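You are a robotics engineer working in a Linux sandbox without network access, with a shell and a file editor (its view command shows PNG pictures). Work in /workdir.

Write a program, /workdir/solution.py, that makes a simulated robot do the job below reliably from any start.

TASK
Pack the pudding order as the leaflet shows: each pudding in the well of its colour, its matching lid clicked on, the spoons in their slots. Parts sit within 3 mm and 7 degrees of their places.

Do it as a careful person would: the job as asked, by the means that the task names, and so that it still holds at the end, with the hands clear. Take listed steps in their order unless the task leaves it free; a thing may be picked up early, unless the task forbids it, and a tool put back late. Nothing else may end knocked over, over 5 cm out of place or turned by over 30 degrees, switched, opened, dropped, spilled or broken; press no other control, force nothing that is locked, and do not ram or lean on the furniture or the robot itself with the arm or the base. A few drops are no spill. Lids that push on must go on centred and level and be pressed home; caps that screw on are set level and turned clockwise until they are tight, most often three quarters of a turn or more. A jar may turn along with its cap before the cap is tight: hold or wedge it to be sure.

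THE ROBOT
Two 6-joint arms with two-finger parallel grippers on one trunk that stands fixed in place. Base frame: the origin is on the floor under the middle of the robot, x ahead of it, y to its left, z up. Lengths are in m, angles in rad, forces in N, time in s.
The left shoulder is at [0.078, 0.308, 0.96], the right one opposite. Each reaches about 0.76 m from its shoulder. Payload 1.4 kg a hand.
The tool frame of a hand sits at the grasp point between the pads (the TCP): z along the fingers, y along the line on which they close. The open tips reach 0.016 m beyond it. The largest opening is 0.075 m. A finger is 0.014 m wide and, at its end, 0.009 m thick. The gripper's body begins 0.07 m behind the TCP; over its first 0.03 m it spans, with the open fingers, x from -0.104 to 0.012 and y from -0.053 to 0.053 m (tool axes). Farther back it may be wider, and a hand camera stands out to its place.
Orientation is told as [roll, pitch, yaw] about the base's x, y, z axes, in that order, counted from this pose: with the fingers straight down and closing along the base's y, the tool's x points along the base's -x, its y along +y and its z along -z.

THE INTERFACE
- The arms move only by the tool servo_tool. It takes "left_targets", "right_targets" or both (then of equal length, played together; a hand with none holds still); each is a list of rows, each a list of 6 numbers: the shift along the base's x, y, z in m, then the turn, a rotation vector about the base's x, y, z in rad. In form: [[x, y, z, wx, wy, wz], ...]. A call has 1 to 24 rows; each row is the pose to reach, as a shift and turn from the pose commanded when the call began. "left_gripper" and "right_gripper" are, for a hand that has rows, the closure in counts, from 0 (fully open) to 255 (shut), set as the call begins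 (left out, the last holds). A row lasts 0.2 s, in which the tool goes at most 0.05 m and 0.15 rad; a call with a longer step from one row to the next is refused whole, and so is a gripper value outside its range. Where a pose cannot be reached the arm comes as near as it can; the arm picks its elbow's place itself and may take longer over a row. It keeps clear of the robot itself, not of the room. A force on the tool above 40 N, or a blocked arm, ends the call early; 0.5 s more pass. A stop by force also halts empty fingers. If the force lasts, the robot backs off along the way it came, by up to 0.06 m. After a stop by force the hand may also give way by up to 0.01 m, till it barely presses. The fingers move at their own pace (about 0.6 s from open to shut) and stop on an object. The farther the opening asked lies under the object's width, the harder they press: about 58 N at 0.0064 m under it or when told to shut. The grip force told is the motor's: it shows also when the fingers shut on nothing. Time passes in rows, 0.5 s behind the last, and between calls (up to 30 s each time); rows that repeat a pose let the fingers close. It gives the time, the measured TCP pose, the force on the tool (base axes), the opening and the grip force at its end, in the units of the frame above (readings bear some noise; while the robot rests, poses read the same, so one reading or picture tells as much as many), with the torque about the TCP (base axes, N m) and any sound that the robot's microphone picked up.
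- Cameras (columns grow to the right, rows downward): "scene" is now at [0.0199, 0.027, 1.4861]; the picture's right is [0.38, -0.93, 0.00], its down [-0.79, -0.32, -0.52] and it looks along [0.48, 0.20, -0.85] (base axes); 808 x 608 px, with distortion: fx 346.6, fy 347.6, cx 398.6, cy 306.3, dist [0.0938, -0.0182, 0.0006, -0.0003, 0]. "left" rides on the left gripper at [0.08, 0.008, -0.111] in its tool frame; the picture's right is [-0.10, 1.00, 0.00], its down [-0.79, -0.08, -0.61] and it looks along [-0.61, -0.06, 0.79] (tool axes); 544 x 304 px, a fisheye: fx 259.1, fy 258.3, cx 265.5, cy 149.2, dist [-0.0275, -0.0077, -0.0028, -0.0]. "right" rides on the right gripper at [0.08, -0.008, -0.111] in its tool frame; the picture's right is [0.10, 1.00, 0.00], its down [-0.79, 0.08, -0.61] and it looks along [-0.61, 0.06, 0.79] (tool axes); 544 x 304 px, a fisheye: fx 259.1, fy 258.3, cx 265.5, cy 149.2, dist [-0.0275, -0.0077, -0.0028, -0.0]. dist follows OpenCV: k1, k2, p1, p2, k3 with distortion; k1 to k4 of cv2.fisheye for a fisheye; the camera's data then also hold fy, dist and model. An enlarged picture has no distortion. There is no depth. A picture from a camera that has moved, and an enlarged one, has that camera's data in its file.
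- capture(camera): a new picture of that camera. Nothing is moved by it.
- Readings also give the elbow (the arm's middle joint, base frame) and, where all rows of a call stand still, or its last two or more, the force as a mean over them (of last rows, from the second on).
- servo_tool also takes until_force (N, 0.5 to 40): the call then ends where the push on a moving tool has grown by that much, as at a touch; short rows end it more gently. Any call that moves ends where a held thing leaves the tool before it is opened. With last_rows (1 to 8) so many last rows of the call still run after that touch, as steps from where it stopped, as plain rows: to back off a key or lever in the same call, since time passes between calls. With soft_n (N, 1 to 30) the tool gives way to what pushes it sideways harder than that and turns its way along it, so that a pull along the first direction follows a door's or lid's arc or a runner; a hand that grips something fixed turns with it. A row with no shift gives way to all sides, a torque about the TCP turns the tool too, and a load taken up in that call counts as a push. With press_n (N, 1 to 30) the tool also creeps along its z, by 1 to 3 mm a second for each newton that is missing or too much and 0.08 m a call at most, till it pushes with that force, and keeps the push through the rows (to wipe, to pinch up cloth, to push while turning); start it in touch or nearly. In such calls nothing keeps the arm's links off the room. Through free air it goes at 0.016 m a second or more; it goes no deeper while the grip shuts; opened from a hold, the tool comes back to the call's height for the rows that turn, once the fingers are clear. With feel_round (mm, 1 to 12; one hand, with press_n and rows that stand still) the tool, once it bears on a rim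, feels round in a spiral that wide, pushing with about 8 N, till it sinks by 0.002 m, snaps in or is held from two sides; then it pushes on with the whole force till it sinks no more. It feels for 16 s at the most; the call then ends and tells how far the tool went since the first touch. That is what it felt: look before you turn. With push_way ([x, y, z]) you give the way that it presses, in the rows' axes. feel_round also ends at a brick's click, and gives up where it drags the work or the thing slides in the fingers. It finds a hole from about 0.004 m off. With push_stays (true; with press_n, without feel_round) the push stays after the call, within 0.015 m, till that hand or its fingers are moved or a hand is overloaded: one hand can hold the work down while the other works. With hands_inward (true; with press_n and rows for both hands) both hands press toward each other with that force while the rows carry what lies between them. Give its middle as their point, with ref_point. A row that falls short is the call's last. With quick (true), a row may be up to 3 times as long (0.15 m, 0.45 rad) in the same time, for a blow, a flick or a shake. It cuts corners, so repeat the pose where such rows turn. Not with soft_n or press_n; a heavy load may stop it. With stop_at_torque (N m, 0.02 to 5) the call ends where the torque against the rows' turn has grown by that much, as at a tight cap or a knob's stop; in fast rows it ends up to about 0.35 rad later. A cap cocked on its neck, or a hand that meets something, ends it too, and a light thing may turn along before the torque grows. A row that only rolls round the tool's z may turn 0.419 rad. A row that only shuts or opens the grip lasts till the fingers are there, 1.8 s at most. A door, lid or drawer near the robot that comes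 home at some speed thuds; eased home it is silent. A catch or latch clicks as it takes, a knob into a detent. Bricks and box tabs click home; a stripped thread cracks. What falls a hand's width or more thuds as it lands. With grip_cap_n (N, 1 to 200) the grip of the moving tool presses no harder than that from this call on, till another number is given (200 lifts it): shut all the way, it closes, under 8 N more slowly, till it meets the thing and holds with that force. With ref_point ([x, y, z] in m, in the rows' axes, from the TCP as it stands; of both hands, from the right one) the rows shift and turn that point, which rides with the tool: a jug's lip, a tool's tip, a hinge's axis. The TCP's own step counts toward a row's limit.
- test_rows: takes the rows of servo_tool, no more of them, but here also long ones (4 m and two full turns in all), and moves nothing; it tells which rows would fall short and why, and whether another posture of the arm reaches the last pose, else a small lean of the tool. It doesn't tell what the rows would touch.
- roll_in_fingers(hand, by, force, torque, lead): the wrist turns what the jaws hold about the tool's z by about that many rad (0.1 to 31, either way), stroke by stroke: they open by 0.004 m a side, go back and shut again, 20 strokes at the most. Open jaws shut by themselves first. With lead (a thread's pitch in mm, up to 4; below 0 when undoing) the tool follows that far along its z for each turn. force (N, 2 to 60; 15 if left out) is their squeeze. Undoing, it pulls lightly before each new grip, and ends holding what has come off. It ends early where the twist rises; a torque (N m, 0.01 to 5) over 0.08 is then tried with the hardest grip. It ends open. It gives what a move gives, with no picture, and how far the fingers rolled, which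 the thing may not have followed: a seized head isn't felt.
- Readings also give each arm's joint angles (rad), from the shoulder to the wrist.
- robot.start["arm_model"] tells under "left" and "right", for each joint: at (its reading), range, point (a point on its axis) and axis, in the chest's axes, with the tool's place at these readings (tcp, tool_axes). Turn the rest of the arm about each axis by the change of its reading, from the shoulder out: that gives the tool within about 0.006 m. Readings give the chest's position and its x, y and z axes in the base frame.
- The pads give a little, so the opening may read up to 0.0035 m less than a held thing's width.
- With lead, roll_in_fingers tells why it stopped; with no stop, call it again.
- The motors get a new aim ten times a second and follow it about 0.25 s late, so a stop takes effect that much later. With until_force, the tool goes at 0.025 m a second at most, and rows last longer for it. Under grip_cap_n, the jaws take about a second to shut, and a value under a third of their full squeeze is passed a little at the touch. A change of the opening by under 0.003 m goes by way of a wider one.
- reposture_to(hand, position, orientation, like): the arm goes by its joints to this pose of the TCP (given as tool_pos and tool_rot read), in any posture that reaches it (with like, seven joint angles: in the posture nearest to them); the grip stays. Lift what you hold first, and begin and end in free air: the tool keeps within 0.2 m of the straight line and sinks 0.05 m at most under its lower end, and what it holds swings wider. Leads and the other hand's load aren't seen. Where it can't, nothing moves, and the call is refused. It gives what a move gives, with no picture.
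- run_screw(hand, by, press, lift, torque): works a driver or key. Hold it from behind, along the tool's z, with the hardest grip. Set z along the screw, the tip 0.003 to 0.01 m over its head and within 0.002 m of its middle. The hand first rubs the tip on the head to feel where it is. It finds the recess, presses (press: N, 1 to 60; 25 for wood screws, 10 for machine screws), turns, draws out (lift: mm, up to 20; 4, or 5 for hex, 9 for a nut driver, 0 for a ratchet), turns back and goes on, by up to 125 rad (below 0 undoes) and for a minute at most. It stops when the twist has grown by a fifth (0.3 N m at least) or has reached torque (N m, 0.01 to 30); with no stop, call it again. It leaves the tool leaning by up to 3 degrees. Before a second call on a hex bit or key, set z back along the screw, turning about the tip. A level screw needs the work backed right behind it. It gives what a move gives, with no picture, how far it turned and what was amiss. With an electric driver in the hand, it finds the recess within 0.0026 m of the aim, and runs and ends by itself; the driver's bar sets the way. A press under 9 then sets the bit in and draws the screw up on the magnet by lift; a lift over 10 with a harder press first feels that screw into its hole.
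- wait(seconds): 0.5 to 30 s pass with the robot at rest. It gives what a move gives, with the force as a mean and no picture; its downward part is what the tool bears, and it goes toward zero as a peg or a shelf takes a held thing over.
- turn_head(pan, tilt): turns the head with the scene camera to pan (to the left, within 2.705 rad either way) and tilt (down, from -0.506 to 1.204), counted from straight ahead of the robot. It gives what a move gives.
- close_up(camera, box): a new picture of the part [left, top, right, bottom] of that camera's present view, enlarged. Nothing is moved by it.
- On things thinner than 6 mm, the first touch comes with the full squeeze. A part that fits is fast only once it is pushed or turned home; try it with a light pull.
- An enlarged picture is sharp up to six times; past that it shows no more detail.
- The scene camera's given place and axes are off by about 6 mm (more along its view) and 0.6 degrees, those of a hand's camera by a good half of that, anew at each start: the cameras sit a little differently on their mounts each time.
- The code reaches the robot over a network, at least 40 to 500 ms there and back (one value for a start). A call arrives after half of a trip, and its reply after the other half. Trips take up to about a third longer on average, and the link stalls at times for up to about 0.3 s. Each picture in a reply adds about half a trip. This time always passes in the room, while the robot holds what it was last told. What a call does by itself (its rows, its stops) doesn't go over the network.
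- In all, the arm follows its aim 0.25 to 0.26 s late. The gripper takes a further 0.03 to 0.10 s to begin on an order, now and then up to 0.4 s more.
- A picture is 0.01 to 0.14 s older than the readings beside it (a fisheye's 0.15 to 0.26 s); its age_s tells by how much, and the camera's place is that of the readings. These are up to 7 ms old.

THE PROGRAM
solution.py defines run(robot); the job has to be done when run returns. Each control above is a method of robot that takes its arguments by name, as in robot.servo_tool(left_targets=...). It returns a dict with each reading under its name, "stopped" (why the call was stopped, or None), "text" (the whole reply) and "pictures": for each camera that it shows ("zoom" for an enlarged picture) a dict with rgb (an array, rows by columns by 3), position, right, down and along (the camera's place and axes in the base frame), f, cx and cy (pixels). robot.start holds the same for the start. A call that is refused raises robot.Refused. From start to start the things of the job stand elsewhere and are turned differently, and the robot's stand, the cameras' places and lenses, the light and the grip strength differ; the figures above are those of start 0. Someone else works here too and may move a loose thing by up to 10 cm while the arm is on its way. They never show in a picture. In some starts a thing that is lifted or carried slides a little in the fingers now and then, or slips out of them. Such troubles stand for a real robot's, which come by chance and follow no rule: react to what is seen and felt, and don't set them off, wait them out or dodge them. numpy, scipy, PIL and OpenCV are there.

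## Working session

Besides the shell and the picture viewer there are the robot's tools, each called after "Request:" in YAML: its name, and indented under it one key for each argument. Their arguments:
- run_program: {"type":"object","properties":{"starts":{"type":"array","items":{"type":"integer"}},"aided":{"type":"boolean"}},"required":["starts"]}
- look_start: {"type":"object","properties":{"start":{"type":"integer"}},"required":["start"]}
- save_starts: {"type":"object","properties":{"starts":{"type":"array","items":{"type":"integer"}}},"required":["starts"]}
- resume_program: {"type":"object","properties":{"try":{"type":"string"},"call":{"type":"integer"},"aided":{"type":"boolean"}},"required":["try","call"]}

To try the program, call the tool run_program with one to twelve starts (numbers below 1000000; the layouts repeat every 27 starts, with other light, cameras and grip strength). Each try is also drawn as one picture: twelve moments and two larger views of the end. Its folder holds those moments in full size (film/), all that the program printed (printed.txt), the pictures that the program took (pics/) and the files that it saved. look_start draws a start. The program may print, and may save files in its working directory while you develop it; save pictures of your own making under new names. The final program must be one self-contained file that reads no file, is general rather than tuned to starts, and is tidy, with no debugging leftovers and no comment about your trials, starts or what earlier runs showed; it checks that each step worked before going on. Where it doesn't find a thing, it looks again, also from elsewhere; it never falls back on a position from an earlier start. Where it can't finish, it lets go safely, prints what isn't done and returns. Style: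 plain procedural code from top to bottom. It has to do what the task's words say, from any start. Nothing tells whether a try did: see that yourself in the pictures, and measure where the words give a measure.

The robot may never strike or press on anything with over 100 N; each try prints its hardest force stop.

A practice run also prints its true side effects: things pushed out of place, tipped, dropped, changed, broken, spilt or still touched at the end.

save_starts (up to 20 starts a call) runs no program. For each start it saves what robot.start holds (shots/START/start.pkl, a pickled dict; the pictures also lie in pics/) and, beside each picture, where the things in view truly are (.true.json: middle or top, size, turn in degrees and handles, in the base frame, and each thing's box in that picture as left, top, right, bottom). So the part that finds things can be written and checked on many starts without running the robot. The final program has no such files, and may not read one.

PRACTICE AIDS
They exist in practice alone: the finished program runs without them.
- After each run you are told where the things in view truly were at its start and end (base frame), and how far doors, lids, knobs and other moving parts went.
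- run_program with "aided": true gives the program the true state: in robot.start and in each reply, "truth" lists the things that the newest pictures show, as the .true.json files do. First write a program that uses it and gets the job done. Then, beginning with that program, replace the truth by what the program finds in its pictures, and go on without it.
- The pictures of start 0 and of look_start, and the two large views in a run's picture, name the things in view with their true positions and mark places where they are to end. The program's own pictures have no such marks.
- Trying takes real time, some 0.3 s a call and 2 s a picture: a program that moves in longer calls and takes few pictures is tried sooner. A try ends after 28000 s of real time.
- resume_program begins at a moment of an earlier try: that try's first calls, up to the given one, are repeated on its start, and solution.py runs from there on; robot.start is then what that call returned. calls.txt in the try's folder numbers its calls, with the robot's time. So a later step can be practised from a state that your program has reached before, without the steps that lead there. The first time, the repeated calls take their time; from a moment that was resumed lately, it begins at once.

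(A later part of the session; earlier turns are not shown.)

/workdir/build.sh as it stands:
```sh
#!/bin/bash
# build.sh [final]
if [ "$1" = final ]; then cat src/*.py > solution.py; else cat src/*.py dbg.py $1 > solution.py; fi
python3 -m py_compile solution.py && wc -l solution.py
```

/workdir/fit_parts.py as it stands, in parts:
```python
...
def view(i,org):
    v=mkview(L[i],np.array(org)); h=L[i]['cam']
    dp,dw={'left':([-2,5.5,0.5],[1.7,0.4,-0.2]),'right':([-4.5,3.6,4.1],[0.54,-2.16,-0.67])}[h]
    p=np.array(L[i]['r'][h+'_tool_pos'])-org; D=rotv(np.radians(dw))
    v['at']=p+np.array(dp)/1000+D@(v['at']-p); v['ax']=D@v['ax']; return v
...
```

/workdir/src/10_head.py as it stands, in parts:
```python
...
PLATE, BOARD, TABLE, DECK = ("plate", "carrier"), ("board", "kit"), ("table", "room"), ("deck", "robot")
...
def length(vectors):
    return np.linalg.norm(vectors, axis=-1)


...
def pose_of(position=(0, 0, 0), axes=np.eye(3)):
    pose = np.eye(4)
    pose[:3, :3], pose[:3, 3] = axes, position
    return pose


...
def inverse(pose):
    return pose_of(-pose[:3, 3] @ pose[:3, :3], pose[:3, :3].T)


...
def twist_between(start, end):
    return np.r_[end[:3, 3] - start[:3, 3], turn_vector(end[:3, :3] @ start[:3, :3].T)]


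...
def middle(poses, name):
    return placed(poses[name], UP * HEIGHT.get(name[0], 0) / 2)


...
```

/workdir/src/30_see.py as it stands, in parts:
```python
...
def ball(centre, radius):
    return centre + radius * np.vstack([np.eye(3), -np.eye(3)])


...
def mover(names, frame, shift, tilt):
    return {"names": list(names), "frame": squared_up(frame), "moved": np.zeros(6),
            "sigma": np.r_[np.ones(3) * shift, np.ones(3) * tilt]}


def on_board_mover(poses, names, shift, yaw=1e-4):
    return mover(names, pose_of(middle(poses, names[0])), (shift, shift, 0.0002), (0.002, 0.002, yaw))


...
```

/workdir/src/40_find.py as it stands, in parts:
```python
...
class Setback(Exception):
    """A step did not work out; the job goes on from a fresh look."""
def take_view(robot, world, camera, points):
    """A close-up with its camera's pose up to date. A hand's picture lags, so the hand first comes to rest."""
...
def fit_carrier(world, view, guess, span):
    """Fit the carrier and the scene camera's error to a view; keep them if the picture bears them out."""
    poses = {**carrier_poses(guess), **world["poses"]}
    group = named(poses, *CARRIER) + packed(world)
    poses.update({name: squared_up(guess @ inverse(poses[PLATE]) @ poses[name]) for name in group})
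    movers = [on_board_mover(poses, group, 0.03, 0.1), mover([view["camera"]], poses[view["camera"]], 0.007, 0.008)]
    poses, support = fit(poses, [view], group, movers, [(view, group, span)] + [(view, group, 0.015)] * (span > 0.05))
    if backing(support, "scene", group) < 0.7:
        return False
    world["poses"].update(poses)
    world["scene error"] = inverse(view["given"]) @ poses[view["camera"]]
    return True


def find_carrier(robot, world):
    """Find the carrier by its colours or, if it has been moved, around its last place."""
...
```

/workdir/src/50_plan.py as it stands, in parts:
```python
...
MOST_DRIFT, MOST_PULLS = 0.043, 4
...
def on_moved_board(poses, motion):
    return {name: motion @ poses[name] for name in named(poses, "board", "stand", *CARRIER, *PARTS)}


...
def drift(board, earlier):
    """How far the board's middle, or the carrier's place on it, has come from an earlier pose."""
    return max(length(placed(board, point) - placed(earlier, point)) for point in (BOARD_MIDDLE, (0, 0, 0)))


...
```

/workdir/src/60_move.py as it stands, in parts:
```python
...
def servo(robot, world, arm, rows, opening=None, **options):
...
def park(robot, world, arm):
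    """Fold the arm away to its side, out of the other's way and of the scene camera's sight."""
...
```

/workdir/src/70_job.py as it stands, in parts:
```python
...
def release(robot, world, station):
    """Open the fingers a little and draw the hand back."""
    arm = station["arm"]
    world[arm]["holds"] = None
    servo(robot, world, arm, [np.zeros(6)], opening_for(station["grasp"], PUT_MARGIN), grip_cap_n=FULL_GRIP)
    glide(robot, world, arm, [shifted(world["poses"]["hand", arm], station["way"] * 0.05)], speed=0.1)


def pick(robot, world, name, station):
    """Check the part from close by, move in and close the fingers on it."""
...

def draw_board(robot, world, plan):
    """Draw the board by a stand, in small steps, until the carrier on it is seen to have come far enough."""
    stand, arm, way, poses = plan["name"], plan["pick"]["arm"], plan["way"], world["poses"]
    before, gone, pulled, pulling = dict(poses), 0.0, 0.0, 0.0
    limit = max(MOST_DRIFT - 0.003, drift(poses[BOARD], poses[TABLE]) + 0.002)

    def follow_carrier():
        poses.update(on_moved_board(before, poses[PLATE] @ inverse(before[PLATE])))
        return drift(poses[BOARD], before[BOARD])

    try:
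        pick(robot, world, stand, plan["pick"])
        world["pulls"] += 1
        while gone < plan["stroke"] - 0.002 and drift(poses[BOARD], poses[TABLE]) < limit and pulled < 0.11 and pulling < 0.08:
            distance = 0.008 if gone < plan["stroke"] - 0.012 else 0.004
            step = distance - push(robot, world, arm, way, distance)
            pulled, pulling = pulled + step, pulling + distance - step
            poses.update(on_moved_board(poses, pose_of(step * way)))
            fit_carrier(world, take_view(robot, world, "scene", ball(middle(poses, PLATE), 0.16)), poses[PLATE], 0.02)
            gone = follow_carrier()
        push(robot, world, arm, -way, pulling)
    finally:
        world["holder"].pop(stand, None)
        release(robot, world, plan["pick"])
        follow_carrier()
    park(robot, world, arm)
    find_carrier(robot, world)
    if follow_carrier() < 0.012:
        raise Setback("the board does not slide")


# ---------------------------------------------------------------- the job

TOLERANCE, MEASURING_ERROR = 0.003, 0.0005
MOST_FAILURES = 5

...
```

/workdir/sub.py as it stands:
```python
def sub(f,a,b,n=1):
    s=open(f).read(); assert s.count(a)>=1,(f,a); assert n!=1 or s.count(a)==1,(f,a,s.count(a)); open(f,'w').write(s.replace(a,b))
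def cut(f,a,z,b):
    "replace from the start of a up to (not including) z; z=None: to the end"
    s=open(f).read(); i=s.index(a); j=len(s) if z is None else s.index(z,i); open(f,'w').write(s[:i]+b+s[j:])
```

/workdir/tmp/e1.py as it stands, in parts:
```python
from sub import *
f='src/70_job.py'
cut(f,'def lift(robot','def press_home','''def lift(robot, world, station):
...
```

```bash
cd /workdir && export OMP_NUM_THREADS=1 OPENBLAS_NUM_THREADS=1 && PYTHONPATH=. python3 - <<'E'
from sub import *
f='src/70_job.py'
cut(f,'def draw_board(robot','# ---------------------------------------------------------------- the job','''def draw_board(robot, world, plan):
    """Draw the board by a stand, in small steps, until the carrier on it is seen to have come far enough. The
    wrist gives way to the pull, so it is set right in each step."""
    stand, arm, way, poses = plan["name"], plan["pick"]["arm"], plan["way"], world["poses"]
    hand, before, gone, lead = world[arm], dict(poses), 0.0, np.zeros(6)

    def follow_carrier():
        poses.update(on_moved_board(before, poses[PLATE] @ inverse(before[PLATE])))
        return drift(poses[BOARD], before[BOARD])

    try:
        pick(robot, world, stand, plan["pick"])
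        start, world["pulls"] = hand["reading"], world["pulls"] + 1
        while gone < 0.015 or (gone < plan["stroke"] - 0.002 and drift(poses[BOARD], poses[TABLE]) < MOST_DRIFT - 0.003):
            last, back = hand["reading"], twist_between(hand["reading"], start)
            if length(back[:3]) > 0.11 or lead[:3] @ way > 0.14:
                break
            step = np.r_[(0.008 if gone < plan["stroke"] - 0.012 else 0.004) * way, back[3:].clip(-0.04, 0.04) * (1, 1, 0)]
            servo(robot, world, arm, [step / 2, step])
            lead += step - twist_between(last, hand["reading"])
            poses.update(on_moved_board(poses, pose_of((hand["reading"] - last)[:3, 3] * (1, 1, 0))))
            fit_carrier(world, take_view(robot, world, "scene", ball(middle(poses, PLATE), 0.16)), poses[PLATE], 0.02)
            gone = follow_carrier()
        servo(robot, world, arm, np.linspace(0, -lead, 16))
    finally:
        world["holder"].pop(stand, None)
        release(robot, world, plan["pick"])
        follow_carrier()
    park(robot, world, arm)
    find_carrier(robot, world)
    if follow_carrier() < 0.012:
        raise Setback("the board does not slide")


''')
f='src/40_find.py'
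sub(f,'''    movers = [on_board_mover(poses, group, 0.03, 0.1), mover([view["camera"]], poses[view["camera"]], 0.007, 0.008)]
''','''    unsure = (0.002, 0.002) if TABLE in poses else (0.007, 0.008)
    movers = [on_board_mover(poses, group, 0.03, 0.1), mover([view["camera"]], poses[view["camera"]], *unsure)]
''')
E
./build.sh; grep -n "calls\|^" runs/042_start284/calls.txt | sed -n 362,368p | cut -c1-150; sed -n 95,135p src/30_see.py; grep -n "def mover" -A22 src/30_see.py
```

```text
1788 solution.py
362:362 700.1 s close_up
363:363 704.9 s servo_tool
364:364 704.9 s close_up
365:365 705.0 s close_up
366:366 715.5 s servo_tool
367:367 716.5 s wait
368:368 716.6 s close_up
# A mover is a group of things that may be off together, by about so much along and about a frame's axes.
# A match ties edge samples of one thing to the places where one view may show them: for each sample a
# pixel, a normal, and a few offsets along that normal, each with a merit from 0 to 1.


def mover(names, frame, shift, tilt):
    return {"names": list(names), "frame": squared_up(frame), "moved": np.zeros(6),
            "sigma": np.r_[np.ones(3) * shift, np.ones(3) * tilt]}


def on_board_mover(poses, names, shift, yaw=1e-4):
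    return mover(names, pose_of(middle(poses, names[0])), (shift, shift, 0.0002), (0.002, 0.002, yaw))


def nearby_edges(poses, view, name, reach):
    """Match each visible sample to the best edges that lie within that distance of it."""
    edges = visible_edges(poses, view, name)
    if not len(edges):
        return []
    pixels, normals = edges_in_picture(poses, view, name, edges)
    scale = view["f"] / seen_from(poses[view["camera"]], placed(poses[name], edges[:, 0]))[:, 2].mean()
    grain = max(1.0, 0.0003 * scale)
    count = max(6, int(2 * reach * scale / grain)) + 2
    offsets = np.arange(-count, count + 1) / 2
    line = pixels[:, None] + grain * offsets[:, None] * normals[:, None]
    profile = sum(colours_at(view, line + slide * grain * normals[:, None, ::-1] * (1, -1)) for slide in (-1.5, 0, 1.5))
    strength = contrast(2 * (profile[:, 2:] - profile[:, :-2]) / (profile[:, 2:] + profile[:, :-2] + 60), edges[:, 4])
    before, here, after = strength[:, :-2], strength[:, 1:-1], strength[:, 2:]
    merits = np.where((here >= before) & (here > after), np.tanh(np.maximum(here - 0.012, 0) / 0.06), 0)
    offsets = offsets[2:-2] + (0.25 * (before - after) / np.minimum(before - 2 * here + after, -1e-6)).clip(-0.5, 0.5)
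    best = np.arange(len(edges))[:, None], np.argsort(-merits)[:, :5]
    return [{"view": view, "name": name, "points": edges[:, 0], "pixels": pixels, "normals": normals / grain,
             "offsets": offsets[best], "merits": merits[best]}]


def swept_edges(poses, view, names, span):
    """Match these things' edges as one pattern, which may lie up to span away across the line of sight."""
    shown = {name: visible_edges(poses, view, name) for name in names}
    stride = 1 + sum(map(len, shown.values())) // 220
    shown = {name: edges[::stride] for name, edges in shown.items() if len(edges)}
    if not shown:
100:def mover(names, frame, shift, tilt):
101-    return {"names": list(names), "frame": squared_up(frame), "moved": np.zeros(6),
102-            "sigma": np.r_[np.ones(3) * shift, np.ones(3) * tilt]}
103-
104-
105-def on_board_mover(poses, names, shift, yaw=1e-4):
106-    return mover(names, pose_of(middle(poses, names[0])), (shift, shift, 0.0002), (0.002, 0.002, yaw))
107-
108-
109-def nearby_edges(poses, view, name, reach):
110-    """Match each visible sample to the best edges that lie within that distance of it."""
111-    edges = visible_edges(poses, view, name)
112-    if not len(edges):
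113-        return []
114-    pixels, normals = edges_in_picture(poses, view, name, edges)
115-    scale = view["f"] / seen_from(poses[view["camera"]], placed(poses[name], edges[:, 0]))[:, 2].mean()
116-    grain = max(1.0, 0.0003 * scale)
117-    count = max(6, int(2 * reach * scale / grain)) + 2
118-    offsets = np.arange(-count, count + 1) / 2
119-    line = pixels[:, None] + grain * offsets[:, None] * normals[:, None]
120-    profile = sum(colours_at(view, line + slide * grain * normals[:, None, ::-1] * (1, -1)) for slide in (-1.5, 0, 1.5))
121-    strength = contrast(2 * (profile[:, 2:] - profile[:, :-2]) / (profile[:, 2:] + profile[:, :-2] + 60), edges[:, 4])
122-    before, here, after = strength[:, :-2], strength[:, 1:-1], strength[:, 2:]
```

Request:
run_program:
  starts: [284,311,363,327]

```text
start 284: the program ran to its end; ended at 979 s after 525 calls; force stops 0; side effects: none; picture: runs/043_start284/film.png
truly, at the start (base frame, m): matcha pudding middle [0.478, 0.123, 0.778], turned -78.0 degrees; mango pudding middle [0.71, -0.103, 0.778], turned -108.0 degrees; berry pudding middle [0.783, 0.062, 0.778], turned -107.0 degrees; cocoa pudding middle [0.617, 0.204, 0.778], turned 133.0 degrees; birch spoon middle [0.714, -0.007, 0.795], turned -135.0 degrees; birch spoon middle [0.672, -0.049, 0.795], turned -135.0 degrees; birch spoon middle [0.417, -0.304, 0.795], turned -135.0 degrees; birch spoon middle [0.375, -0.346, 0.795], turned -135.0 degrees; green pudding lid middle [0.286, -0.355, 0.755], turned 176.0 degrees; yellow pudding lid middle [0.53, 0.03, 0.755], turned -127.0 degrees; pink pudding lid middle [0.543, -0.279, 0.755], turned -39.0 degrees; brown pudding lid middle [0.202, -0.23, 0.755], turned -135.0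 degrees; pulp carrier middle [0.453, -0.085, 0.764], turned -135.0 degrees; pudding board middle [0.491, -0.124, 0.758], turned -135.0 degrees
truly, at the end (base frame, m): matcha pudding middle [0.467, -0.065, 0.782], turned -96.0 degrees; mango pudding middle [0.402, -0.13, 0.782], turned -116.0 degrees; berry pudding middle [0.403, -0.003, 0.782], turned -130.0 degrees; cocoa pudding middle [0.34, -0.068, 0.782], turned 94.0 degrees; birch spoon middle [0.436, -0.185, 0.799], turned -135.0 degrees; birch spoon middle [0.462, -0.154, 0.799], turned -135.0 degrees; birch spoon middle [0.492, -0.126, 0.799], turned -135.0 degrees; birch spoon middle [0.52, -0.098, 0.799], turned -135.0 degrees; green pudding lid middle [0.467, -0.065, 0.812], turned -31.0 degrees; yellow pudding lid middle [0.402, -0.13, 0.812], turned 176.0 degrees; pink pudding lid middle [0.403, -0.003, 0.812], turned 1.0 degrees; brown pudding lid middle [0.167, -0.228, 0.755], turned -135.0 degrees
lid cocoa - the right arm was stopped: stopped in row 2 (right hand): the arm was blocked; the commanded pose is now the measured one
lid cocoa - the right arm was stopped: stopped in row 1 (right hand): the arm was blocked (hand on something outside); the commanded pose is now the measured one
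lid cocoa - the right arm was stopped: stopped in row 2 (right hand): the arm was blocked; the commanded pose is now the measured one
lid cocoa - it is out of reach
lid cocoa - it is out of reach
Not packed: lid cocoa

start 311: the program ran to its end; ended at 1133 s after 576 calls; force stops 0; side effects: none; picture: runs/043_start311/film.png
truly, at the start (base frame, m): matcha pudding middle [0.478, 0.123, 0.778], turned -78.0 degrees; mango pudding middle [0.71, -0.103, 0.778], turned -108.0 degrees; berry pudding middle [0.783, 0.062, 0.778], turned -107.0 degrees; cocoa pudding middle [0.617, 0.204, 0.778], turned 133.0 degrees; birch spoon middle [0.714, -0.007, 0.795], turned -135.0 degrees; birch spoon middle [0.672, -0.049, 0.795], turned -135.0 degrees; birch spoon middle [0.417, -0.304, 0.795], turned -135.0 degrees; birch spoon middle [0.375, -0.346, 0.795], turned -135.0 degrees; green pudding lid middle [0.286, -0.355, 0.755], turned 176.0 degrees; yellow pudding lid middle [0.53, 0.03, 0.755], turned -127.0 degrees; pink pudding lid middle [0.543, -0.279, 0.755], turned -39.0 degrees; brown pudding lid middle [0.202, -0.23, 0.755], turned -135.0 degrees; pulp carrier middle [0.453, -0.085, 0.764], turned -135.0 degrees; pudding board middle [0.491, -0.124, 0.758], turned -135.0 degrees; pudding order leaflet middle [0.704, -0.388, 0.873], turned -133.0 degrees
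truly, at the end (base frame, m): matcha pudding middle [0.46, -0.067, 0.782], turned -96.0 degrees; mango pudding middle [0.396, -0.132, 0.782], turned -101.0 degrees; berry pudding middle [0.396, -0.005, 0.782], turned -129.0 degrees; cocoa pudding middle [0.332, -0.071, 0.782], turned 93.0 degrees; birch spoon middle [0.429, -0.186, 0.799], turned -134.0 degrees; birch spoon middle [0.456, -0.156, 0.799], turned -135.0 degrees; birch spoon middle [0.484, -0.128, 0.799], turned -135.0 degrees; birch spoon middle [0.513, -0.101, 0.799], turned -135.0 degrees; green pudding lid middle [0.46, -0.067, 0.812], turned -34.0 degrees; yellow pudding lid middle [0.396, -0.132, 0.812], turned 143.0 degrees; pink pudding lid middle [0.396, -0.005, 0.812], turned 0.0 degrees; brown pudding lid middle [0.161, -0.226, 0.755], turned -135.0 degrees
lid cocoa - the right arm was stopped: stopped in row 2 (right hand): the arm was blocked; the commanded pose is now the measured one
lid cocoa - the board does not slide
lid cocoa - the right arm was stopped: stopped in row 2 (right hand): the arm was blocked; the commanded pose is now the measured one
lid cocoa - it is out of reach
lid cocoa - it is out of reach
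Not packed: lid cocoa

start 363: the program ran to its end; ended at 873 s after 407 calls; force stops 0; side effects: none; picture: runs/043_start363/film.png
truly, at the start (base frame, m): matcha pudding middle [0.553, 0.28, 0.778], turned 136.0 degrees; mango pudding middle [0.658, -0.041, 0.778], turned 36.0 degrees; berry pudding middle [0.764, 0.29, 0.778], turned -155.0 degrees; cocoa pudding middle [0.581, -0.107, 0.778], turned -2.0 degrees; birch spoon middle [0.785, 0.135, 0.795], turned -135.0 degrees; birch spoon middle [0.742, 0.092, 0.795], turned -135.0 degrees; birch spoon middle [0.488, -0.162, 0.795], turned -135.0 degrees; birch spoon middle [0.446, -0.205, 0.795], turned -135.0 degrees; green pudding lid middle [0.504, -0.215, 0.755], turned -44.0 degrees; yellow pudding lid middle [0.357, -0.163, 0.755], turned -40.0 degrees; pink pudding lid middle [0.424, -0.05, 0.755], turned -31.0 degrees; brown pudding lid middle [0.272, -0.088, 0.755], turned -135.0 degrees; pulp carrier middle [0.523, 0.057, 0.764], turned -135.0 degrees; pudding board middle [0.562, 0.018, 0.758], turned -135.0 degrees
truly, at the end (base frame, m): matcha pudding middle [0.538, 0.076, 0.782], turned 93.0 degrees; mango pudding middle [0.468, 0.017, 0.782], turned -45.0 degrees; berry pudding middle [0.48, 0.143, 0.782], turned -148.0 degrees; cocoa pudding middle [0.41, 0.082, 0.782], turned 50.0 degrees; birch spoon middle [0.589, 0.037, 0.799], turned -138.0 degrees; birch spoon middle [0.558, 0.013, 0.799], turned -135.0 degrees; birch spoon middle [0.527, -0.014, 0.799], turned -139.0 degrees; birch spoon middle [0.496, -0.04, 0.799], turned -139.0 degrees; green pudding lid middle [0.538, 0.076, 0.812], turned -21.0 degrees; yellow pudding lid middle [0.468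, 0.017, 0.812], turned -18.0 degrees; pink pudding lid middle [0.48, 0.143, 0.812], turned 66.0 degrees; brown pudding lid middle [0.41, 0.082, 0.812], turned 109.0 degrees
The order is packed.

start 327: the program ran to its end; ended at 1357 s after 638 calls; force stops 0; side effects: none; picture: runs/043_start327/film.png
truly, at the start (base frame, m): matcha pudding middle [0.534, 0.173, 0.778], turned -135.0 degrees; mango pudding middle [0.776, 0.122, 0.778], turned -46.0 degrees; berry pudding middle [0.587, 0.287, 0.778], turned -77.0 degrees; cocoa pudding middle [0.639, 0.147, 0.778], turned 117.0 degrees; birch spoon middle [0.714, 0.064, 0.795], turned -135.0 degrees; birch spoon middle [0.672, 0.021, 0.795], turned -135.0 degrees; birch spoon middle [0.417, -0.233, 0.795], turned -135.0 degrees; birch spoon middle [0.375, -0.276, 0.795], turned -135.0 degrees; green pudding lid middle [0.332, -0.172, 0.755], turned -73.0 degrees; yellow pudding lid middle [0.533, -0.21, 0.755], turned 67.0 degrees; pink pudding lid middle [0.371, -0.365, 0.755], turned -147.0 degrees; brown pudding lid middle [0.297, -0.318, 0.755], turned -33.0 degrees; pulp carrier middle [0.453, -0.014, 0.764], turned -135.0 degrees; pudding board middle [0.491, -0.053, 0.758], turned -135.0 degrees
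truly, at the end (base frame, m): matcha pudding middle [0.5, -0.001, 0.782], turned -170.0 degrees; mango pudding middle [0.435, -0.065, 0.782], turned -61.0 degrees; berry pudding middle [0.44, 0.062, 0.782], turned -108.0 degrees; cocoa pudding middle [0.374, -0.003, 0.782], turned 88.0 degrees; birch spoon middle [0.524, -0.062, 0.799], turned -136.0 degrees; birch spoon middle [0.554, -0.035, 0.799], turned -136.0 degrees; birch spoon middle [0.497, -0.092, 0.799], turned -135.0 degrees; birch spoon middle [0.467, -0.118, 0.799], turned -136.0 degrees; green pudding lid middle [0.5, -0.001, 0.812], turned -47.0 degrees; yellow pudding lid middle [0.435, -0.065, 0.812], turned 149.0 degrees; pink pudding lid middle [0.44, 0.062, 0.812], turned -61.0 degrees; brown pudding lid middle [0.374, -0.003, 0.812], turned 45.0 degrees
spoon 3 - the board does not slide
spoon 3 - the board does not slide
spoon 3 - the board does not slide
spoon 3 - the board does not slide
The order is packed.
```

```bash
cd /workdir; grep -n "DRAW\|END" runs/043_start*/say.txt | cut -c1-140; n=$(grep -n "DRAW " runs/043_start284/say.txt | sed -n 2p | cut -d: -f1); sed -n "$((n+6)),$((n+46))p" runs/043_start284/say.txt | grep -v "carrier" | cut -c1-150; echo;  n=$(grep -n "DRAW " runs/043_start327/say.txt | sed -n 1p | cut -d: -f1); sed -n "$((n+1)),$((n+50))p" runs/043_start327/say.txt | grep -v "carrier\|LOOK" | cut -c1-150
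```

```text
runs/043_start284/say.txt:227:[240 466] DRAW stand:1 [-0.95  0.32  0.  ] 41.3 10.5
runs/043_start284/say.txt:276:[287 563] DRAWN 41.4 0.2 deck [-7.2, -4.6]
runs/043_start284/say.txt:356:[366 714] DRAW stand:2 [1. 0. 0.] 48.0 9.0
runs/043_start284/say.txt:399:[406 780] DRAWN 41.7 0.3 deck [-7.1, -4.6]
runs/043_start284/say.txt:402:[409 784] DRAW stand:2 [1. 0. 0.] 48.0 9.3
runs/043_start284/say.txt:449:[453 856] DRAWN 41.7 0.3 deck [-7.2, -4.7]
runs/043_start284/say.txt:452:[456 861] DRAW stand:3 [1. 0. 0.] 44.0 9.4
runs/043_start284/say.txt:496:[497 927] DRAWN 41.8 0.4 deck [-7.3, -4.1]
runs/043_start284/say.txt:525:[525 979] END real 2094 cpu 451
runs/043_start311/say.txt:235:[247 497] DRAW stand:1 [-0.95  0.3   0.  ] 41.3 10.5
runs/043_start311/say.txt:282:[292 601] DRAWN 41.8 0.2 deck [0.5, 2.8]
runs/043_start311/say.txt:400:[413 838] DRAW stand:2 [1. 0. 0.] 50.0 7.9
runs/043_start311/say.txt:443:[453 913] DRAWN 42.5 0.2 deck [0.8, 3.4]
runs/043_start311/say.txt:446:[456 916] DRAW stand:2 [1. 0. 0.] 50.0 8.0
runs/043_start311/say.txt:494:[503 1001] DRAWN 49.0 -0.4 deck [0.7, 3.4]
runs/043_start311/say.txt:496:[505 1001] DRAW stand:2 [1. 0. 0.] 56.0 8.1
runs/043_start311/say.txt:540:[546 1075] DRAWN 49.6 -0.4 deck [0.2, 3.4]
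runs/043_start311/say.txt:571:[576 1133] END real 2269 cpu 449
runs/043_start327/say.txt:144:[148 374] DRAW stand:3 [-0.87 -0.48  0.  ] 42.0 15.2
runs/043_start327/say.txt:197:[200 487] DRAWN 1.9 -0.0 deck [-3.6, 0.2]
runs/043_start327/say.txt:200:[202 487] DRAW stand:3 [-0.87 -0.49  0.  ] 40.0 15.1
runs/043_start327/say.txt:253:[254 604] DRAWN 3.4 -0.1 deck [-3.9, 0.5]
runs/043_start327/say.txt:256:[256 604] DRAW stand:3 [-0.87 -0.49  0.  ] 40.0 15.0
runs/043_start327/say.txt:309:[308 721] DRAWN 4.9 -0.1 deck [-4.1, 0.8]
runs/043_start327/say.txt:312:[310 721] DRAW stand:3 [-0.87 -0.49  0.  ] 38.0 15.2
runs/043_start327/say.txt:365:[362 833] DRAWN 6.2 -0.2 deck [-4.3, 0.9]
runs/043_start327/say.txt:638:[638 1356] END real 2862 cpu 636
runs/043_start363/say.txt:127:[135 304] DRAW stand:2 [-0.97  0.23  0.  ] 42.0 30.0
runs/043_start363/say.txt:171:[179 398] DRAWN 43.9 -4.5 deck [1.9, -1.3]
runs/043_start363/say.txt:402:[407 872] END real 1514 cpu 314
[371 731]   servo r 1 cmd [0.0, 0.0, 0.0] [0.0, 0.0, 0.0] miss [-0.4, 0.2, -0.5] [-0.2, 0.1, 0.2] F [1.1, 0.0, 1.0] w 22.1 51.4 {'grip_cap_n': 200, 'r
[372 732]   servo r 2 cmd [8.0, 0.0, 0.0] [0.0, 0.0, 0.0] miss [-7.9, 0.4, -0.3] [0.4, 0.8, -0.1] F [-6.0, -2.9, 0.4] w 22.2 50.7   
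[374 735]   servo r 2 cmd [8.0, 0.0, 0.0] [-0.4, -0.8, 0.0] miss [-7.5, 0.2, -0.2] [0.5, 1.8, -0.0] F [-6.8, -3.1, 1.1] w 22.5 50.7   
[376 737]   servo r 2 cmd [8.0, 0.0, 0.0] [-0.5, -1.8, 0.0] miss [-7.5, -0.1, 0.0] [0.4, 1.9, 0.1] F [-6.9, -3.5, 2.7] w 22.5 51.3   
[378 740]   servo r 2 cmd [8.0, 0.0, 0.0] [-0.4, -1.9, -0.0] miss [-7.8, 0.1, -0.1] [0.4, 1.9, 0.0] F [-8.6, -2.8, 1.8] w 22.5 50.5   
[380 743]   servo r 2 cmd [8.0, 0.0, 0.0] [-0.4, -1.9, -0.0] miss [-7.5, -0.1, -0.1] [0.4, 1.8, 0.0] F [-6.5, -3.9, 3.6] w 22.5 50.4   
[382 746]   servo r 2 cmd [8.0, 0.0, 0.0] [-0.4, -1.8, -0.0] miss [-7.8, 0.1, -0.1] [0.2, 1.7, 0.1] F [-8.6, -4.8, 5.1] w 22.6 51.3   
[384 748]   servo r 2 cmd [8.0, 0.0, 0.0] [-0.2, -1.7, -0.0] miss [-7.6, -0.1, 0.1] [0.2, 1.5, 0.0] F [-6.1, -4.8, 7.2] w 22.6 50.8   
[386 751]   servo r 2 cmd [8.0, 0.0, 0.0] [-0.2, -1.5, -0.0] miss [-7.6, 0.1, -0.1] [0.2, 1.5, 0.1] F [-8.0, -5.2, 7.3] w 22.6 51.1   
[388 754]   servo r 2 cmd [8.0, 0.0, 0.0] [-0.2, -1.5, -0.0] miss [-7.9, 0.1, -0.4] [0.1, 1.6, -0.0] F [-13.6, -4.7, 8.8] w 22.6 50.5   
[390 756]   servo r 2 cmd [8.0, 0.0, 0.0] [-0.1, -1.6, -0.0] miss [-7.6, 0.2, -0.3] [-0.3, 1.7, 0.2] F [-12.7, -5.2, 11.2] w 22.9 51.4   
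[392 759]   servo r 2 cmd [8.0, 0.0, 0.0] [0.3, -1.7, -0.0] miss [-7.5, 0.0, -0.1] [-0.2, 1.9, -0.1] F [-10.7, -4.6, 13.0] w 22.9 50.9   
[394 763]   servo r 2 cmd [8.0, 0.0, 0.0] [0.2, -1.9, -0.0] miss [-7.8, 0.2, -0.1] [-0.1, 2.0, 0.0] F [-11.5, -3.9, 15.1] w 22.7 51.2   
[396 766]   servo r 2 cmd [8.0, 0.0, 0.0] [0.1, -2.0, -0.0] miss [-7.8, 0.2, -0.4] [-0.0, 1.9, 0.0] F [-15.4, -4.2, 17.8] w 22.9 50.8   
[398 770]   servo r 2 cmd [8.0, 0.0, 0.0] [0.0, -1.9, -0.0] miss [-7.6, -0.1, 0.0] [-0.1, 1.8, -0.0] F [-15.0, -5.2, 20.4] w 22.9 51.1   
[400 772]   servo r 2 cmd [8.0, 0.0, 0.0] [0.1, -1.8, -0.0] miss [-7.7, 0.2, -0.3] [0.0, 1.7, 0.1] F [-22.0, -5.2, 20.9] w 22.9 51.5   
[402 775]   servo r 2 cmd [8.0, 0.0, 0.0] [-0.0, -1.7, -0.0] miss [-7.3, -0.1, -0.4] [0.1, 1.6, 0.0] F [-17.8, -5.4, 25.5] w 22.9 51.0   
[404 778]   servo r 2 cmd [8.0, 0.0, 0.0] [-0.1, -1.6, -0.0] miss [-13.4, -0.9, 2.3] [0.6, 2.8, -0.1] F [-1.4, -3.0, 2.6] w 22.8 51.2  stopped in row 
[404 778] RAISE the right arm was stopped: stopped in row 2 (right hand): the arm was blocked; the commanded pose is now the measured one
[405 779]   servo r 1 cmd [0.0, 0.0, 0.0] [0.0, 0.0, 0.0] miss [3.4, 2.0, -0.7] [-0.0, -0.8, 0.2] F [0.0, -0.6, 1.2] w 33.8 0.1 {'grip_cap_n': 200, 'r
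[406 780]   servo r 5 cmd [-0.4, 0.0, 49.8] [-0.0, 0.0, -0.0] miss [1.1, -0.1, -4.5] [-0.1, 0.1, 0.0] F [-0.5, 0.7, -2.8] w 33.8 0.0   {'stops so far'
[406 780] DRAWN 41.7 0.3 deck [-7.1, -4.6]
[407 784]   servo r 12 cmd [-262.4, -204.2, 128.7] [-5.9, -3.4, -30.5] miss [1.8, -0.9, 0.7] [-0.3, -0.2, 0.2] F [-0.2, 0.9, 0.2] w 33.8 0.0   {'stops
[409 784] DRAW stand:2 [1. 0. 0.] 48.0 9.3

[148 374] PICK stand:3 r 0 0.015 spin 44.6 cost 0.1 None [371.1, -276.3, 748.3] real 709
[149 409]   servo r 20 cmd [239.0, 203.0, -134.4] [3.4, 3.8, 119.4] miss [-1.0, 0.4, 0.8] [0.4, -0.1, -0.6] F [-3.7, -0.9, 0.1] w 37.0 0.0 {'right_gri
[152 413]   servo r 7 cmd [0.3, -0.0, -43.1] [0.1, -0.0, 0.6] miss [2.0, 0.3, 1.5] [-0.1, -0.3, 0.2] F [0.5, 0.8, 0.4] w 37.0 0.1   
[153 414]   servo r 2 cmd [-1.6, -0.3, -2.9] [0.0, 0.2, -0.1] miss [0.8, 0.4, 0.1] [-0.0, -0.2, 0.1] F [0.3, -0.7, 0.4] w 37.0 0.1   
[153 414]  homed [-1.2, -0.5, -0.8] in 1
[154 415]   servo r 1 cmd [0.0, 0.0, 0.0] [0.0, 0.0, 0.0] miss [-1.0, -0.4, -0.9] [0.1, 0.3, -0.0] F [-0.1, -0.4, 0.4] w 15.3 53.6 {'grip_cap_n': 200,
[155 416]   servo r 2 cmd [-7.0, -3.9, 0.0] [0.0, 0.0, 0.0] miss [6.9, 2.7, 0.1] [0.5, -0.7, 0.0] F [8.9, -0.2, 0.5] w 15.4 54.1   
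[157 419]   servo r 2 cmd [-7.0, -3.9, 0.0] [-0.5, 0.7, -0.0] miss [5.7, 3.8, -0.5] [1.2, -1.5, 0.1] F [6.2, -1.1, 1.9] w 15.4 53.9   
[159 421]   servo r 2 cmd [-7.0, -3.9, 0.0] [-1.2, 1.5, -0.0] miss [6.5, 2.6, 0.6] [1.3, -1.6, -0.2] F [7.2, 2.2, -0.1] w 15.4 53.8   
[161 424]   servo r 2 cmd [-7.0, -3.9, 0.0] [-1.3, 1.6, 0.0] miss [6.7, 4.2, 0.0] [1.3, -1.6, 0.1] F [6.5, 1.2, 1.1] w 15.4 53.7   
[163 427]   servo r 2 cmd [-7.0, -3.9, 0.0] [-1.3, 1.6, 0.0] miss [6.6, 3.5, -0.4] [1.1, -1.4, -0.2] F [1.8, 0.4, 2.8] w 15.4 53.9   
[165 431]   servo r 2 cmd [-7.0, -3.9, 0.0] [-1.1, 1.4, 0.0] miss [6.9, 3.7, 0.1] [1.0, -1.5, 0.1] F [7.4, 1.5, 3.9] w 15.4 54.2   
[167 434]   servo r 2 cmd [-7.0, -3.9, 0.0] [-1.0, 1.5, 0.0] miss [6.5, 3.4, 0.2] [0.9, -1.4, -0.1] F [9.4, 1.8, 5.1] w 15.4 53.9   
[169 437]   servo r 2 cmd [-7.0, -3.9, 0.0] [-0.9, 1.4, 0.0] miss [6.7, 3.4, -0.1] [0.8, -1.4, -0.1] F [7.6, 2.9, 5.6] w 15.4 54.3   
[171 440]   servo r 2 cmd [-7.0, -3.9, 0.0] [-0.8, 1.4, 0.0] miss [4.9, 3.3, -0.6] [0.8, -1.3, -0.0] F [10.2, 2.8, 5.9] w 15.5 54.1   
[173 443]   servo r 2 cmd [-7.0, -3.9, 0.0] [-0.8, 1.3, 0.0] miss [6.5, 3.7, -0.2] [0.6, -1.3, 0.0] F [11.6, 6.7, 6.5] w 15.5 53.1   
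[175 446]   servo r 2 cmd [-7.0, -3.9, 0.0] [-0.6, 1.3, 0.0] miss [6.5, 3.7, 0.0] [0.5, -1.4, 0.0] F [12.0, 5.9, 9.1] w 15.5 54.1   
[177 449]   servo r 2 cmd [-7.0, -3.9, 0.0] [-0.5, 1.4, 0.0] miss [6.8, 3.1, 0.1] [0.5, -1.7, 0.0] F [11.8, 8.5, 9.6] w 15.6 53.9   
[179 452]   servo r 2 cmd [-7.0, -3.9, 0.0] [-0.5, 1.7, 0.0] miss [6.6, 3.6, 0.0] [0.6, -1.6, -0.1] F [10.0, 10.1, 12.0] w 15.6 53.4   
[181 455]   servo r 2 cmd [-7.0, -3.9, 0.0] [-0.6, 1.6, 0.0] miss [6.5, 3.7, 0.0] [0.5, -1.7, -0.1] F [9.5, 10.5, 14.1] w 15.6 54.0   
[183 458]   servo r 2 cmd [-7.0, -3.9, 0.0] [-0.5, 1.7, 0.0] miss [6.7, 3.4, 0.1] [0.5, -1.6, -0.0] F [13.1, 13.8, 15.8] w 15.6 53.6   
[185 461]   servo r 2 cmd [-7.0, -3.9, 0.0] [-0.5, 1.6, 0.0] miss [6.9, 3.9, 0.1] [0.5, -1.5, -0.0] F [12.5, 13.7, 18.0] w 15.6 54.2   
[187 464]   servo r 2 cmd [-7.0, -3.9, 0.0] [-0.5, 1.5, 0.0] miss [6.7, 3.7, 0.0] [0.8, -1.5, -0.1] F [13.7, 14.8, 20.8] w 15.5 54.2   
[189 467]   servo r 2 cmd [-7.0, -3.9, 0.0] [-0.8, 1.5, 0.0] miss [5.7, 3.3, -1.1] [0.8, -1.5, 0.0] F [14.0, 15.7, 22.8] w 15.5 53.6   
[191 470]   servo r 2 cmd [-7.0, -3.9, 0.0] [-0.8, 1.5, 0.0] miss [5.4, 3.1, -1.9] [1.1, -1.2, -0.1] F [17.1, 17.2, 24.7] w 15.5 54.2   
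[193 473]   servo r 2 cmd [-7.0, -3.9, 0.0] [-1.1, 1.2, 0.0] miss [6.6, 3.4, 0.0] [1.1, -1.2, -0.1] F [14.1, 19.1, 27.0] w 15.5 54.1   
[195 478]   servo r 16 cmd [128.3, 68.7, -3.5] [16.4, -28.4, -0.9] miss [-118.5, -62.5, 6.1] [-14.7, 26.5, 1.4] F [2.7, 0.0, 0.7] w 15.3 54.0   
[196 480]   servo r 1 cmd [0.0, 0.0, 0.0] [0.0, 0.0, 0.0] miss [-4.6, -3.1, -2.1] [-0.8, 0.9, 0.0] F [2.9, 0.5, -1.0] w 27.5 0.0 {'grip_cap_n': 200, '
[197 482]   servo r 5 cmd [-0.1, -0.0, 50.0] [-0.0, -0.0, 0.0] miss [-8.4, -2.3, -4.4] [-0.3, 1.5, -0.0] F [-1.4, 0.3, -2.9] w 27.5 0.2   
```

```bash
cd /workdir && cp solution.py tmp/solution_043.py && cat > solution.py <<'E'
import numpy as np
from scipy.spatial.transform import Rotation as R
def run(robot):
    def ax(r): return R.from_euler("xyz",r["right_tool_rot"])
    def go(d,n=2,**k): return robot.servo_tool(right_targets=[(np.array(d)*(i+1)/n).tolist() for i in range(n)],**k)
    for mode,way in (("plain",1),("plain",-1),("fz",1),("fz",-1),("up",1)):
        r=s=robot.wait(seconds=0.5); p0=np.array(s["right_tool_pos"]); lead=np.zeros(6); log=[]
        for k in range(24):
            d=np.r_[0.008*way,0,0,0,0,0]
            if mode=="fz":
                d[3:]=(ax(s)*ax(r).inv()).as_rotvec()*[1,1,0]; d[2]=np.clip(0.0007*r["right_wrist_force"][2],-0.004,0.004)
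            if mode=="up": d[2]=0.0012*(lead[2]<0.012)
            n=go(d); lead+=d-np.r_[np.subtract(n["right_tool_pos"],r["right_tool_pos"]),(ax(n)*ax(r).inv()).as_rotvec()]; r=n
            q=r["right_tool_pos"]-p0
            log.append(f"({1000*q[0]:.0f},{1000*q[2]:.0f} L{1000*lead[0]:.0f} r{np.degrees((ax(r)*ax(s).inv()).magnitude()):.0f} F{r['right_wrist_force'][0]:.0f},{r['right_wrist_force'][2]:.0f} w{1000*r['right_gripper_width']:.0f})")
            if r["stopped"]: log.append(r["stopped"]); lead*=0; break
            if abs(q[0])>0.035 or abs(lead[0])>0.14: break
        r=go(-lead,16)
        print(mode,way,*log[1::2],log[-1],'end',np.round(1000*(r["right_tool_pos"]-p0)))
E
grep -n "" runs/043_start284/calls.txt | sed -n 370,373p
```

```text
370:370 730.2 s servo_tool
371:371 731.2 s servo_tool
372:372 732.1 s servo_tool
373:373 732.2 s close_up
```

Request:
resume_program:
  try: "043_start284"
  call: 371

```text
start 284: the program ran to its end; ended at 840 s after 95 calls; force stops 0; side effects: pudding board is still touched; picture: runs/044_start284/film.png
truly, at the start (base frame, m): matcha pudding middle [0.478, 0.123, 0.778], turned -78.0 degrees; mango pudding middle [0.71, -0.103, 0.778], turned -108.0 degrees; berry pudding middle [0.783, 0.062, 0.778], turned -107.0 degrees; cocoa pudding middle [0.617, 0.204, 0.778], turned 133.0 degrees; birch spoon middle [0.714, -0.007, 0.795], turned -135.0 degrees; birch spoon middle [0.672, -0.049, 0.795], turned -135.0 degrees; birch spoon middle [0.417, -0.304, 0.795], turned -135.0 degrees; birch spoon middle [0.375, -0.346, 0.795], turned -135.0 degrees; green pudding lid middle [0.286, -0.355, 0.755], turned 176.0 degrees; yellow pudding lid middle [0.53, 0.03, 0.755], turned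 -127.0 degrees; pink pudding lid middle [0.543, -0.279, 0.755], turned -39.0 degrees; brown pudding lid middle [0.202, -0.23, 0.755], turned -135.0 degrees; pulp carrier middle [0.453, -0.085, 0.764], turned -135.0 degrees; pudding board middle [0.491, -0.124, 0.758], turned -135.0 degrees
truly, at the end (base frame, m): matcha pudding middle [0.503, -0.067, 0.782], turned -89.0 degrees; mango pudding middle [0.444, -0.137, 0.782], turned -110.0 degrees; berry pudding middle [0.433, -0.011, 0.782], turned -124.0 degrees; cocoa pudding middle [0.376, -0.082, 0.782], turned 100.0 degrees; birch spoon middle [0.492, -0.189, 0.781], turned -125.0 degrees; birch spoon middle [0.509, -0.157, 0.799], turned -129.0 degrees; birch spoon middle [0.535, -0.127, 0.799], turned -129.0 degrees; birch spoon middle [0.559, -0.095, 0.799], turned -129.0 degrees; green pudding lid middle [0.502, -0.067, 0.813], turned -26.0 degrees; yellow pudding lid middle [0.444, -0.137, 0.812], turned -178.0 degrees; pink pudding lid middle [0.56, -0.27, 0.755], turned -33.0 degrees; brown pudding lid middle [0.218, -0.256, 0.755], turned -129.0 degrees; pudding board middle [0.495, -0.121, 0.758], turned -129.0 degrees; pulp carrier middle [0.454, -0.086, 0.764], turned -129.0 degrees; pudding order leaflet middle [0.704, -0.388, 0.873], turned -133.0 degrees
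plain 1 (0,-1 L16 r3 F-7,-0 w23) (1,-2 L31 r6 F-11,-0 w24) (2,-2 L46 r9 F-14,0 w25) (3,-2 L61 r13 F-14,-0 w25) (4,-2 L76 r17 F-16,1 w26) (13,-2 L83 r19 F-15,0 w26) (27,-2 L85 r19 F-17,-0 w26) (35,-2 L85 r19 F-20,1 w26) end [32. -4. -0.]
plain -1 (-1,1 L-15 r3 F2,2 w25) (-1,1 L-31 r7 F5,4 w24) (-2,2 L-46 r10 F6,4 w24) (-3,3 L-62 r14 F8,5 w22) (-6,2 L-74 r16 F12,5 w23) (-7,2 L-89 r19 F14,6 w22) (-8,2 L-104 r22 F19,5 w23) (-9,2 L-119 r25 F17,4 w24) (-3,5 L-141 r30 F1,6 w24) stopped in row 2 (right hand): the arm was blocked; the commanded pose is now the measured one end [-4. -3.  5.]
fz 1 (1,-1 L15 r2 F-2,1 w24) (2,-0 L30 r2 F1,3 w24) (3,-0 L46 r2 F1,5 w24) (3,-0 L61 r2 F-5,5 w24) (4,-0 L76 r2 F-7,5 w24) (4,-0 L92 r2 F-10,6 w24) (5,-0 L107 r2 F-12,6 w24) (6,-0 L123 r2 F-18,9 w24) (1,-1 L143 r4 F1,-0 w24) stopped in row 2 (right hand): the arm was blocked; the commanded pose is now the measured one end [ 2.  1. -1.]
fz -1 (-1,1 L-15 r2 F8,-2 w24) (-3,0 L-29 r2 F6,-2 w24) (-4,-0 L-44 r2 F8,-0 w24) (-4,0 L-60 r2 F10,-1 w24) (-5,0 L-75 r2 F11,-3 w24) (-6,-1 L-90 r1 F12,-1 w24) (-9,-2 L-104 r2 F16,1 w24) (-9,-2 L-119 r2 F16,1 w24) stopped in row 2 (right hand): the arm was blocked; the commanded pose is now the measured one stopped in row 2 (right hand): the arm was blocked; the commanded pose is now the measured one end [-2. -1.  1.]
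up 1 (1,-0 L15 r3 F-1,1 w23) (2,-1 L30 r6 F-2,0 w23) (3,-2 L45 r9 F-11,-2 w22) (4,-3 L60 r13 F-12,-1 w23) (5,-4 L75 r16 F-14,-1 w24) (5,-4 L91 r20 F-16,-0 w24) (15,-5 L97 r21 F-16,-1 w24) (28,-5 L100 r22 F-17,-1 w25) (41,-4 L95 r21 F-19,1 w25) end [37. -4. -3.]
```

```bash
cd /workdir; cp tmp/solution_043.py solution.py; ls runs/044_start284/film | head -20
```

```text
00_0s.png
01_57s.png
02_98s.png
03_124s.png
04_173s.png
05_225s.png
06_279s.png
07_354s.png
08_446s.png
09_587s.png
10_689s.png
11_840s.png
```

View /workdir/runs/044_start284/film.png

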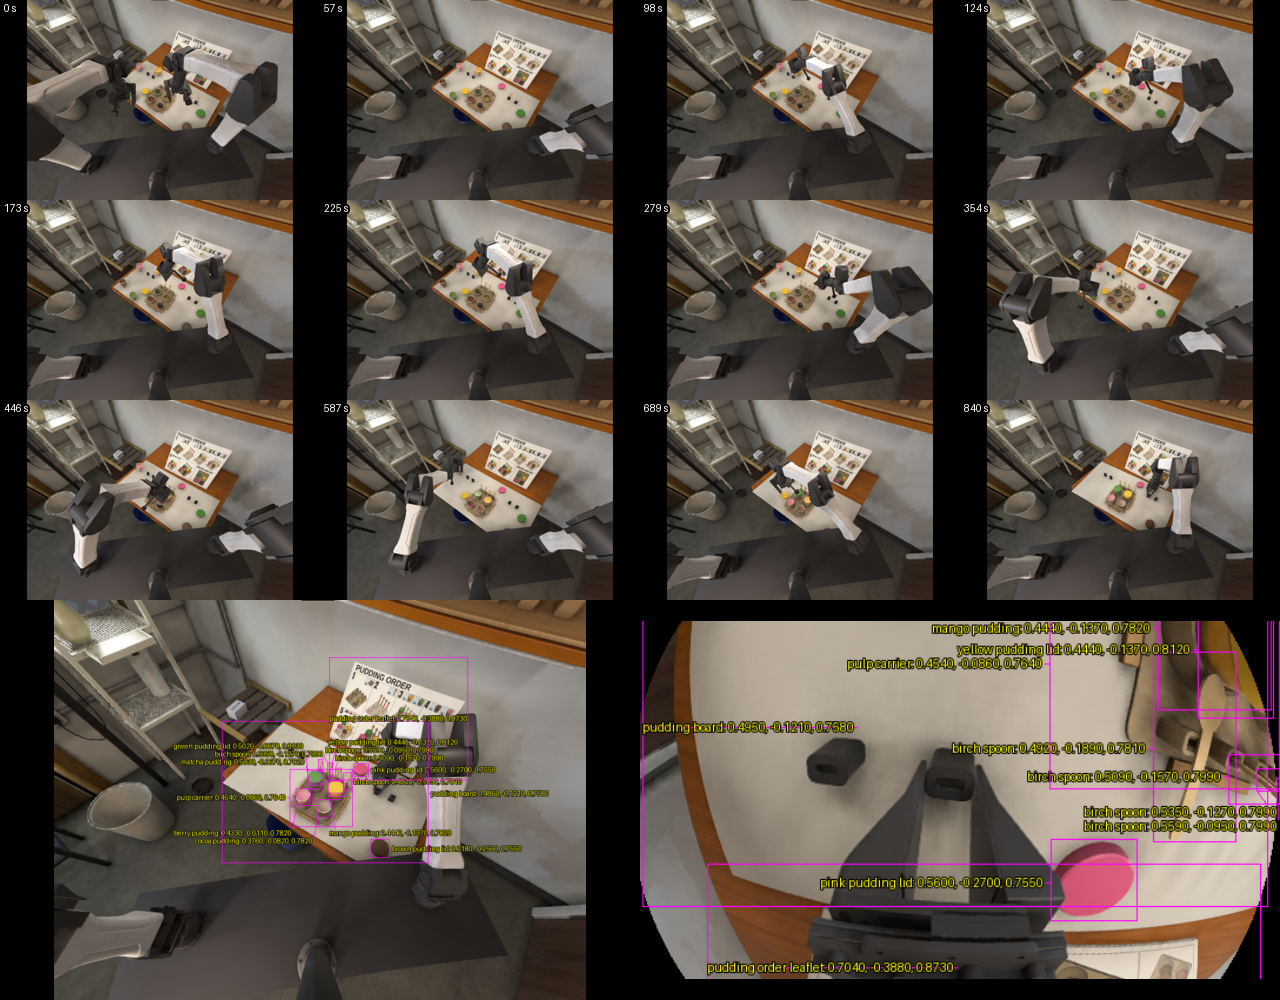

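```bash
cd /workdir && python3 - <<'E'
import cv2,numpy as np
ims=[cv2.imread(f'runs/044_start284/film/{n}.png') for n in ('07_354s','09_587s','11_840s')]
h,w=ims[0].shape[:2]
cv2.imwrite('tmp/a.png',np.hstack([cv2.resize(i[int(.38*h):int(.6*h),int(.42*w):int(.62*w)],(480,400),interpolation=cv2.INTER_CUBIC) for i in ims]))
E
```

```text
(no output)
```

View /workdir/tmp/a.png

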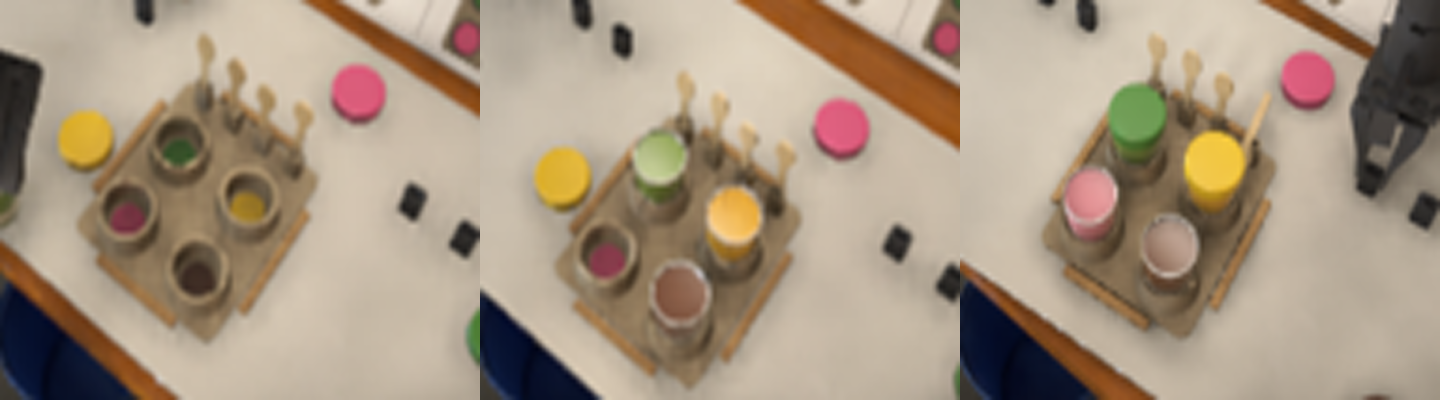

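```bash
cd /workdir && python3 - <<'E'
import cv2,numpy as np
ims=[cv2.imread(f'runs/044_start284/film/{n}.png') for n in ('10_689s',)]
h,w=ims[0].shape[:2]
cv2.imwrite('tmp/a.png',np.hstack([cv2.resize(i[int(.36*h):int(.62*h),int(.40*w):int(.64*w)],(720,600),interpolation=cv2.INTER_CUBIC) for i in ims]))
E
grep -n "PICK\|PUT" runs/043_start284/say.txt | sed -n 17,24p | cut -c1-120
```

```text
296:[306 598] PUT cup:berry l 69 0.053 spin -42.7 cost 0.1 well:berry
312:[324 631] PICK lid:matcha r 10 0.06 spin -63.0 cost 0.1 None [240.5, -358.7, 747.5] real 1279
319:[330 648] PUT lid:matcha r 10 0.06 spin 90.0 cost 0.2 cup:matcha
334:[345 674] PICK lid:mango r 18 0.06 spin 37.6 cost 0.0 None [485.8, 28.7, 747.1] real 1350
342:[352 694] PUT lid:mango r 18 0.06 spin -18.7 cost 0.1 cup:mango
357:[366 714] PICK stand:2 r 0 0.0216 spin -45.3 cost 0.1 None [368.9, -306.1, 747.4] real 1408
403:[409 784] PICK stand:2 r 0 0.0216 spin -45.2 cost 0.1 None [368.9, -306.0, 747.4] real 1631
453:[456 861] PICK stand:3 r 0 0.015 spin 44.8 cost 0.1 None [326.6, -347.9, 747.4] real 1846
```

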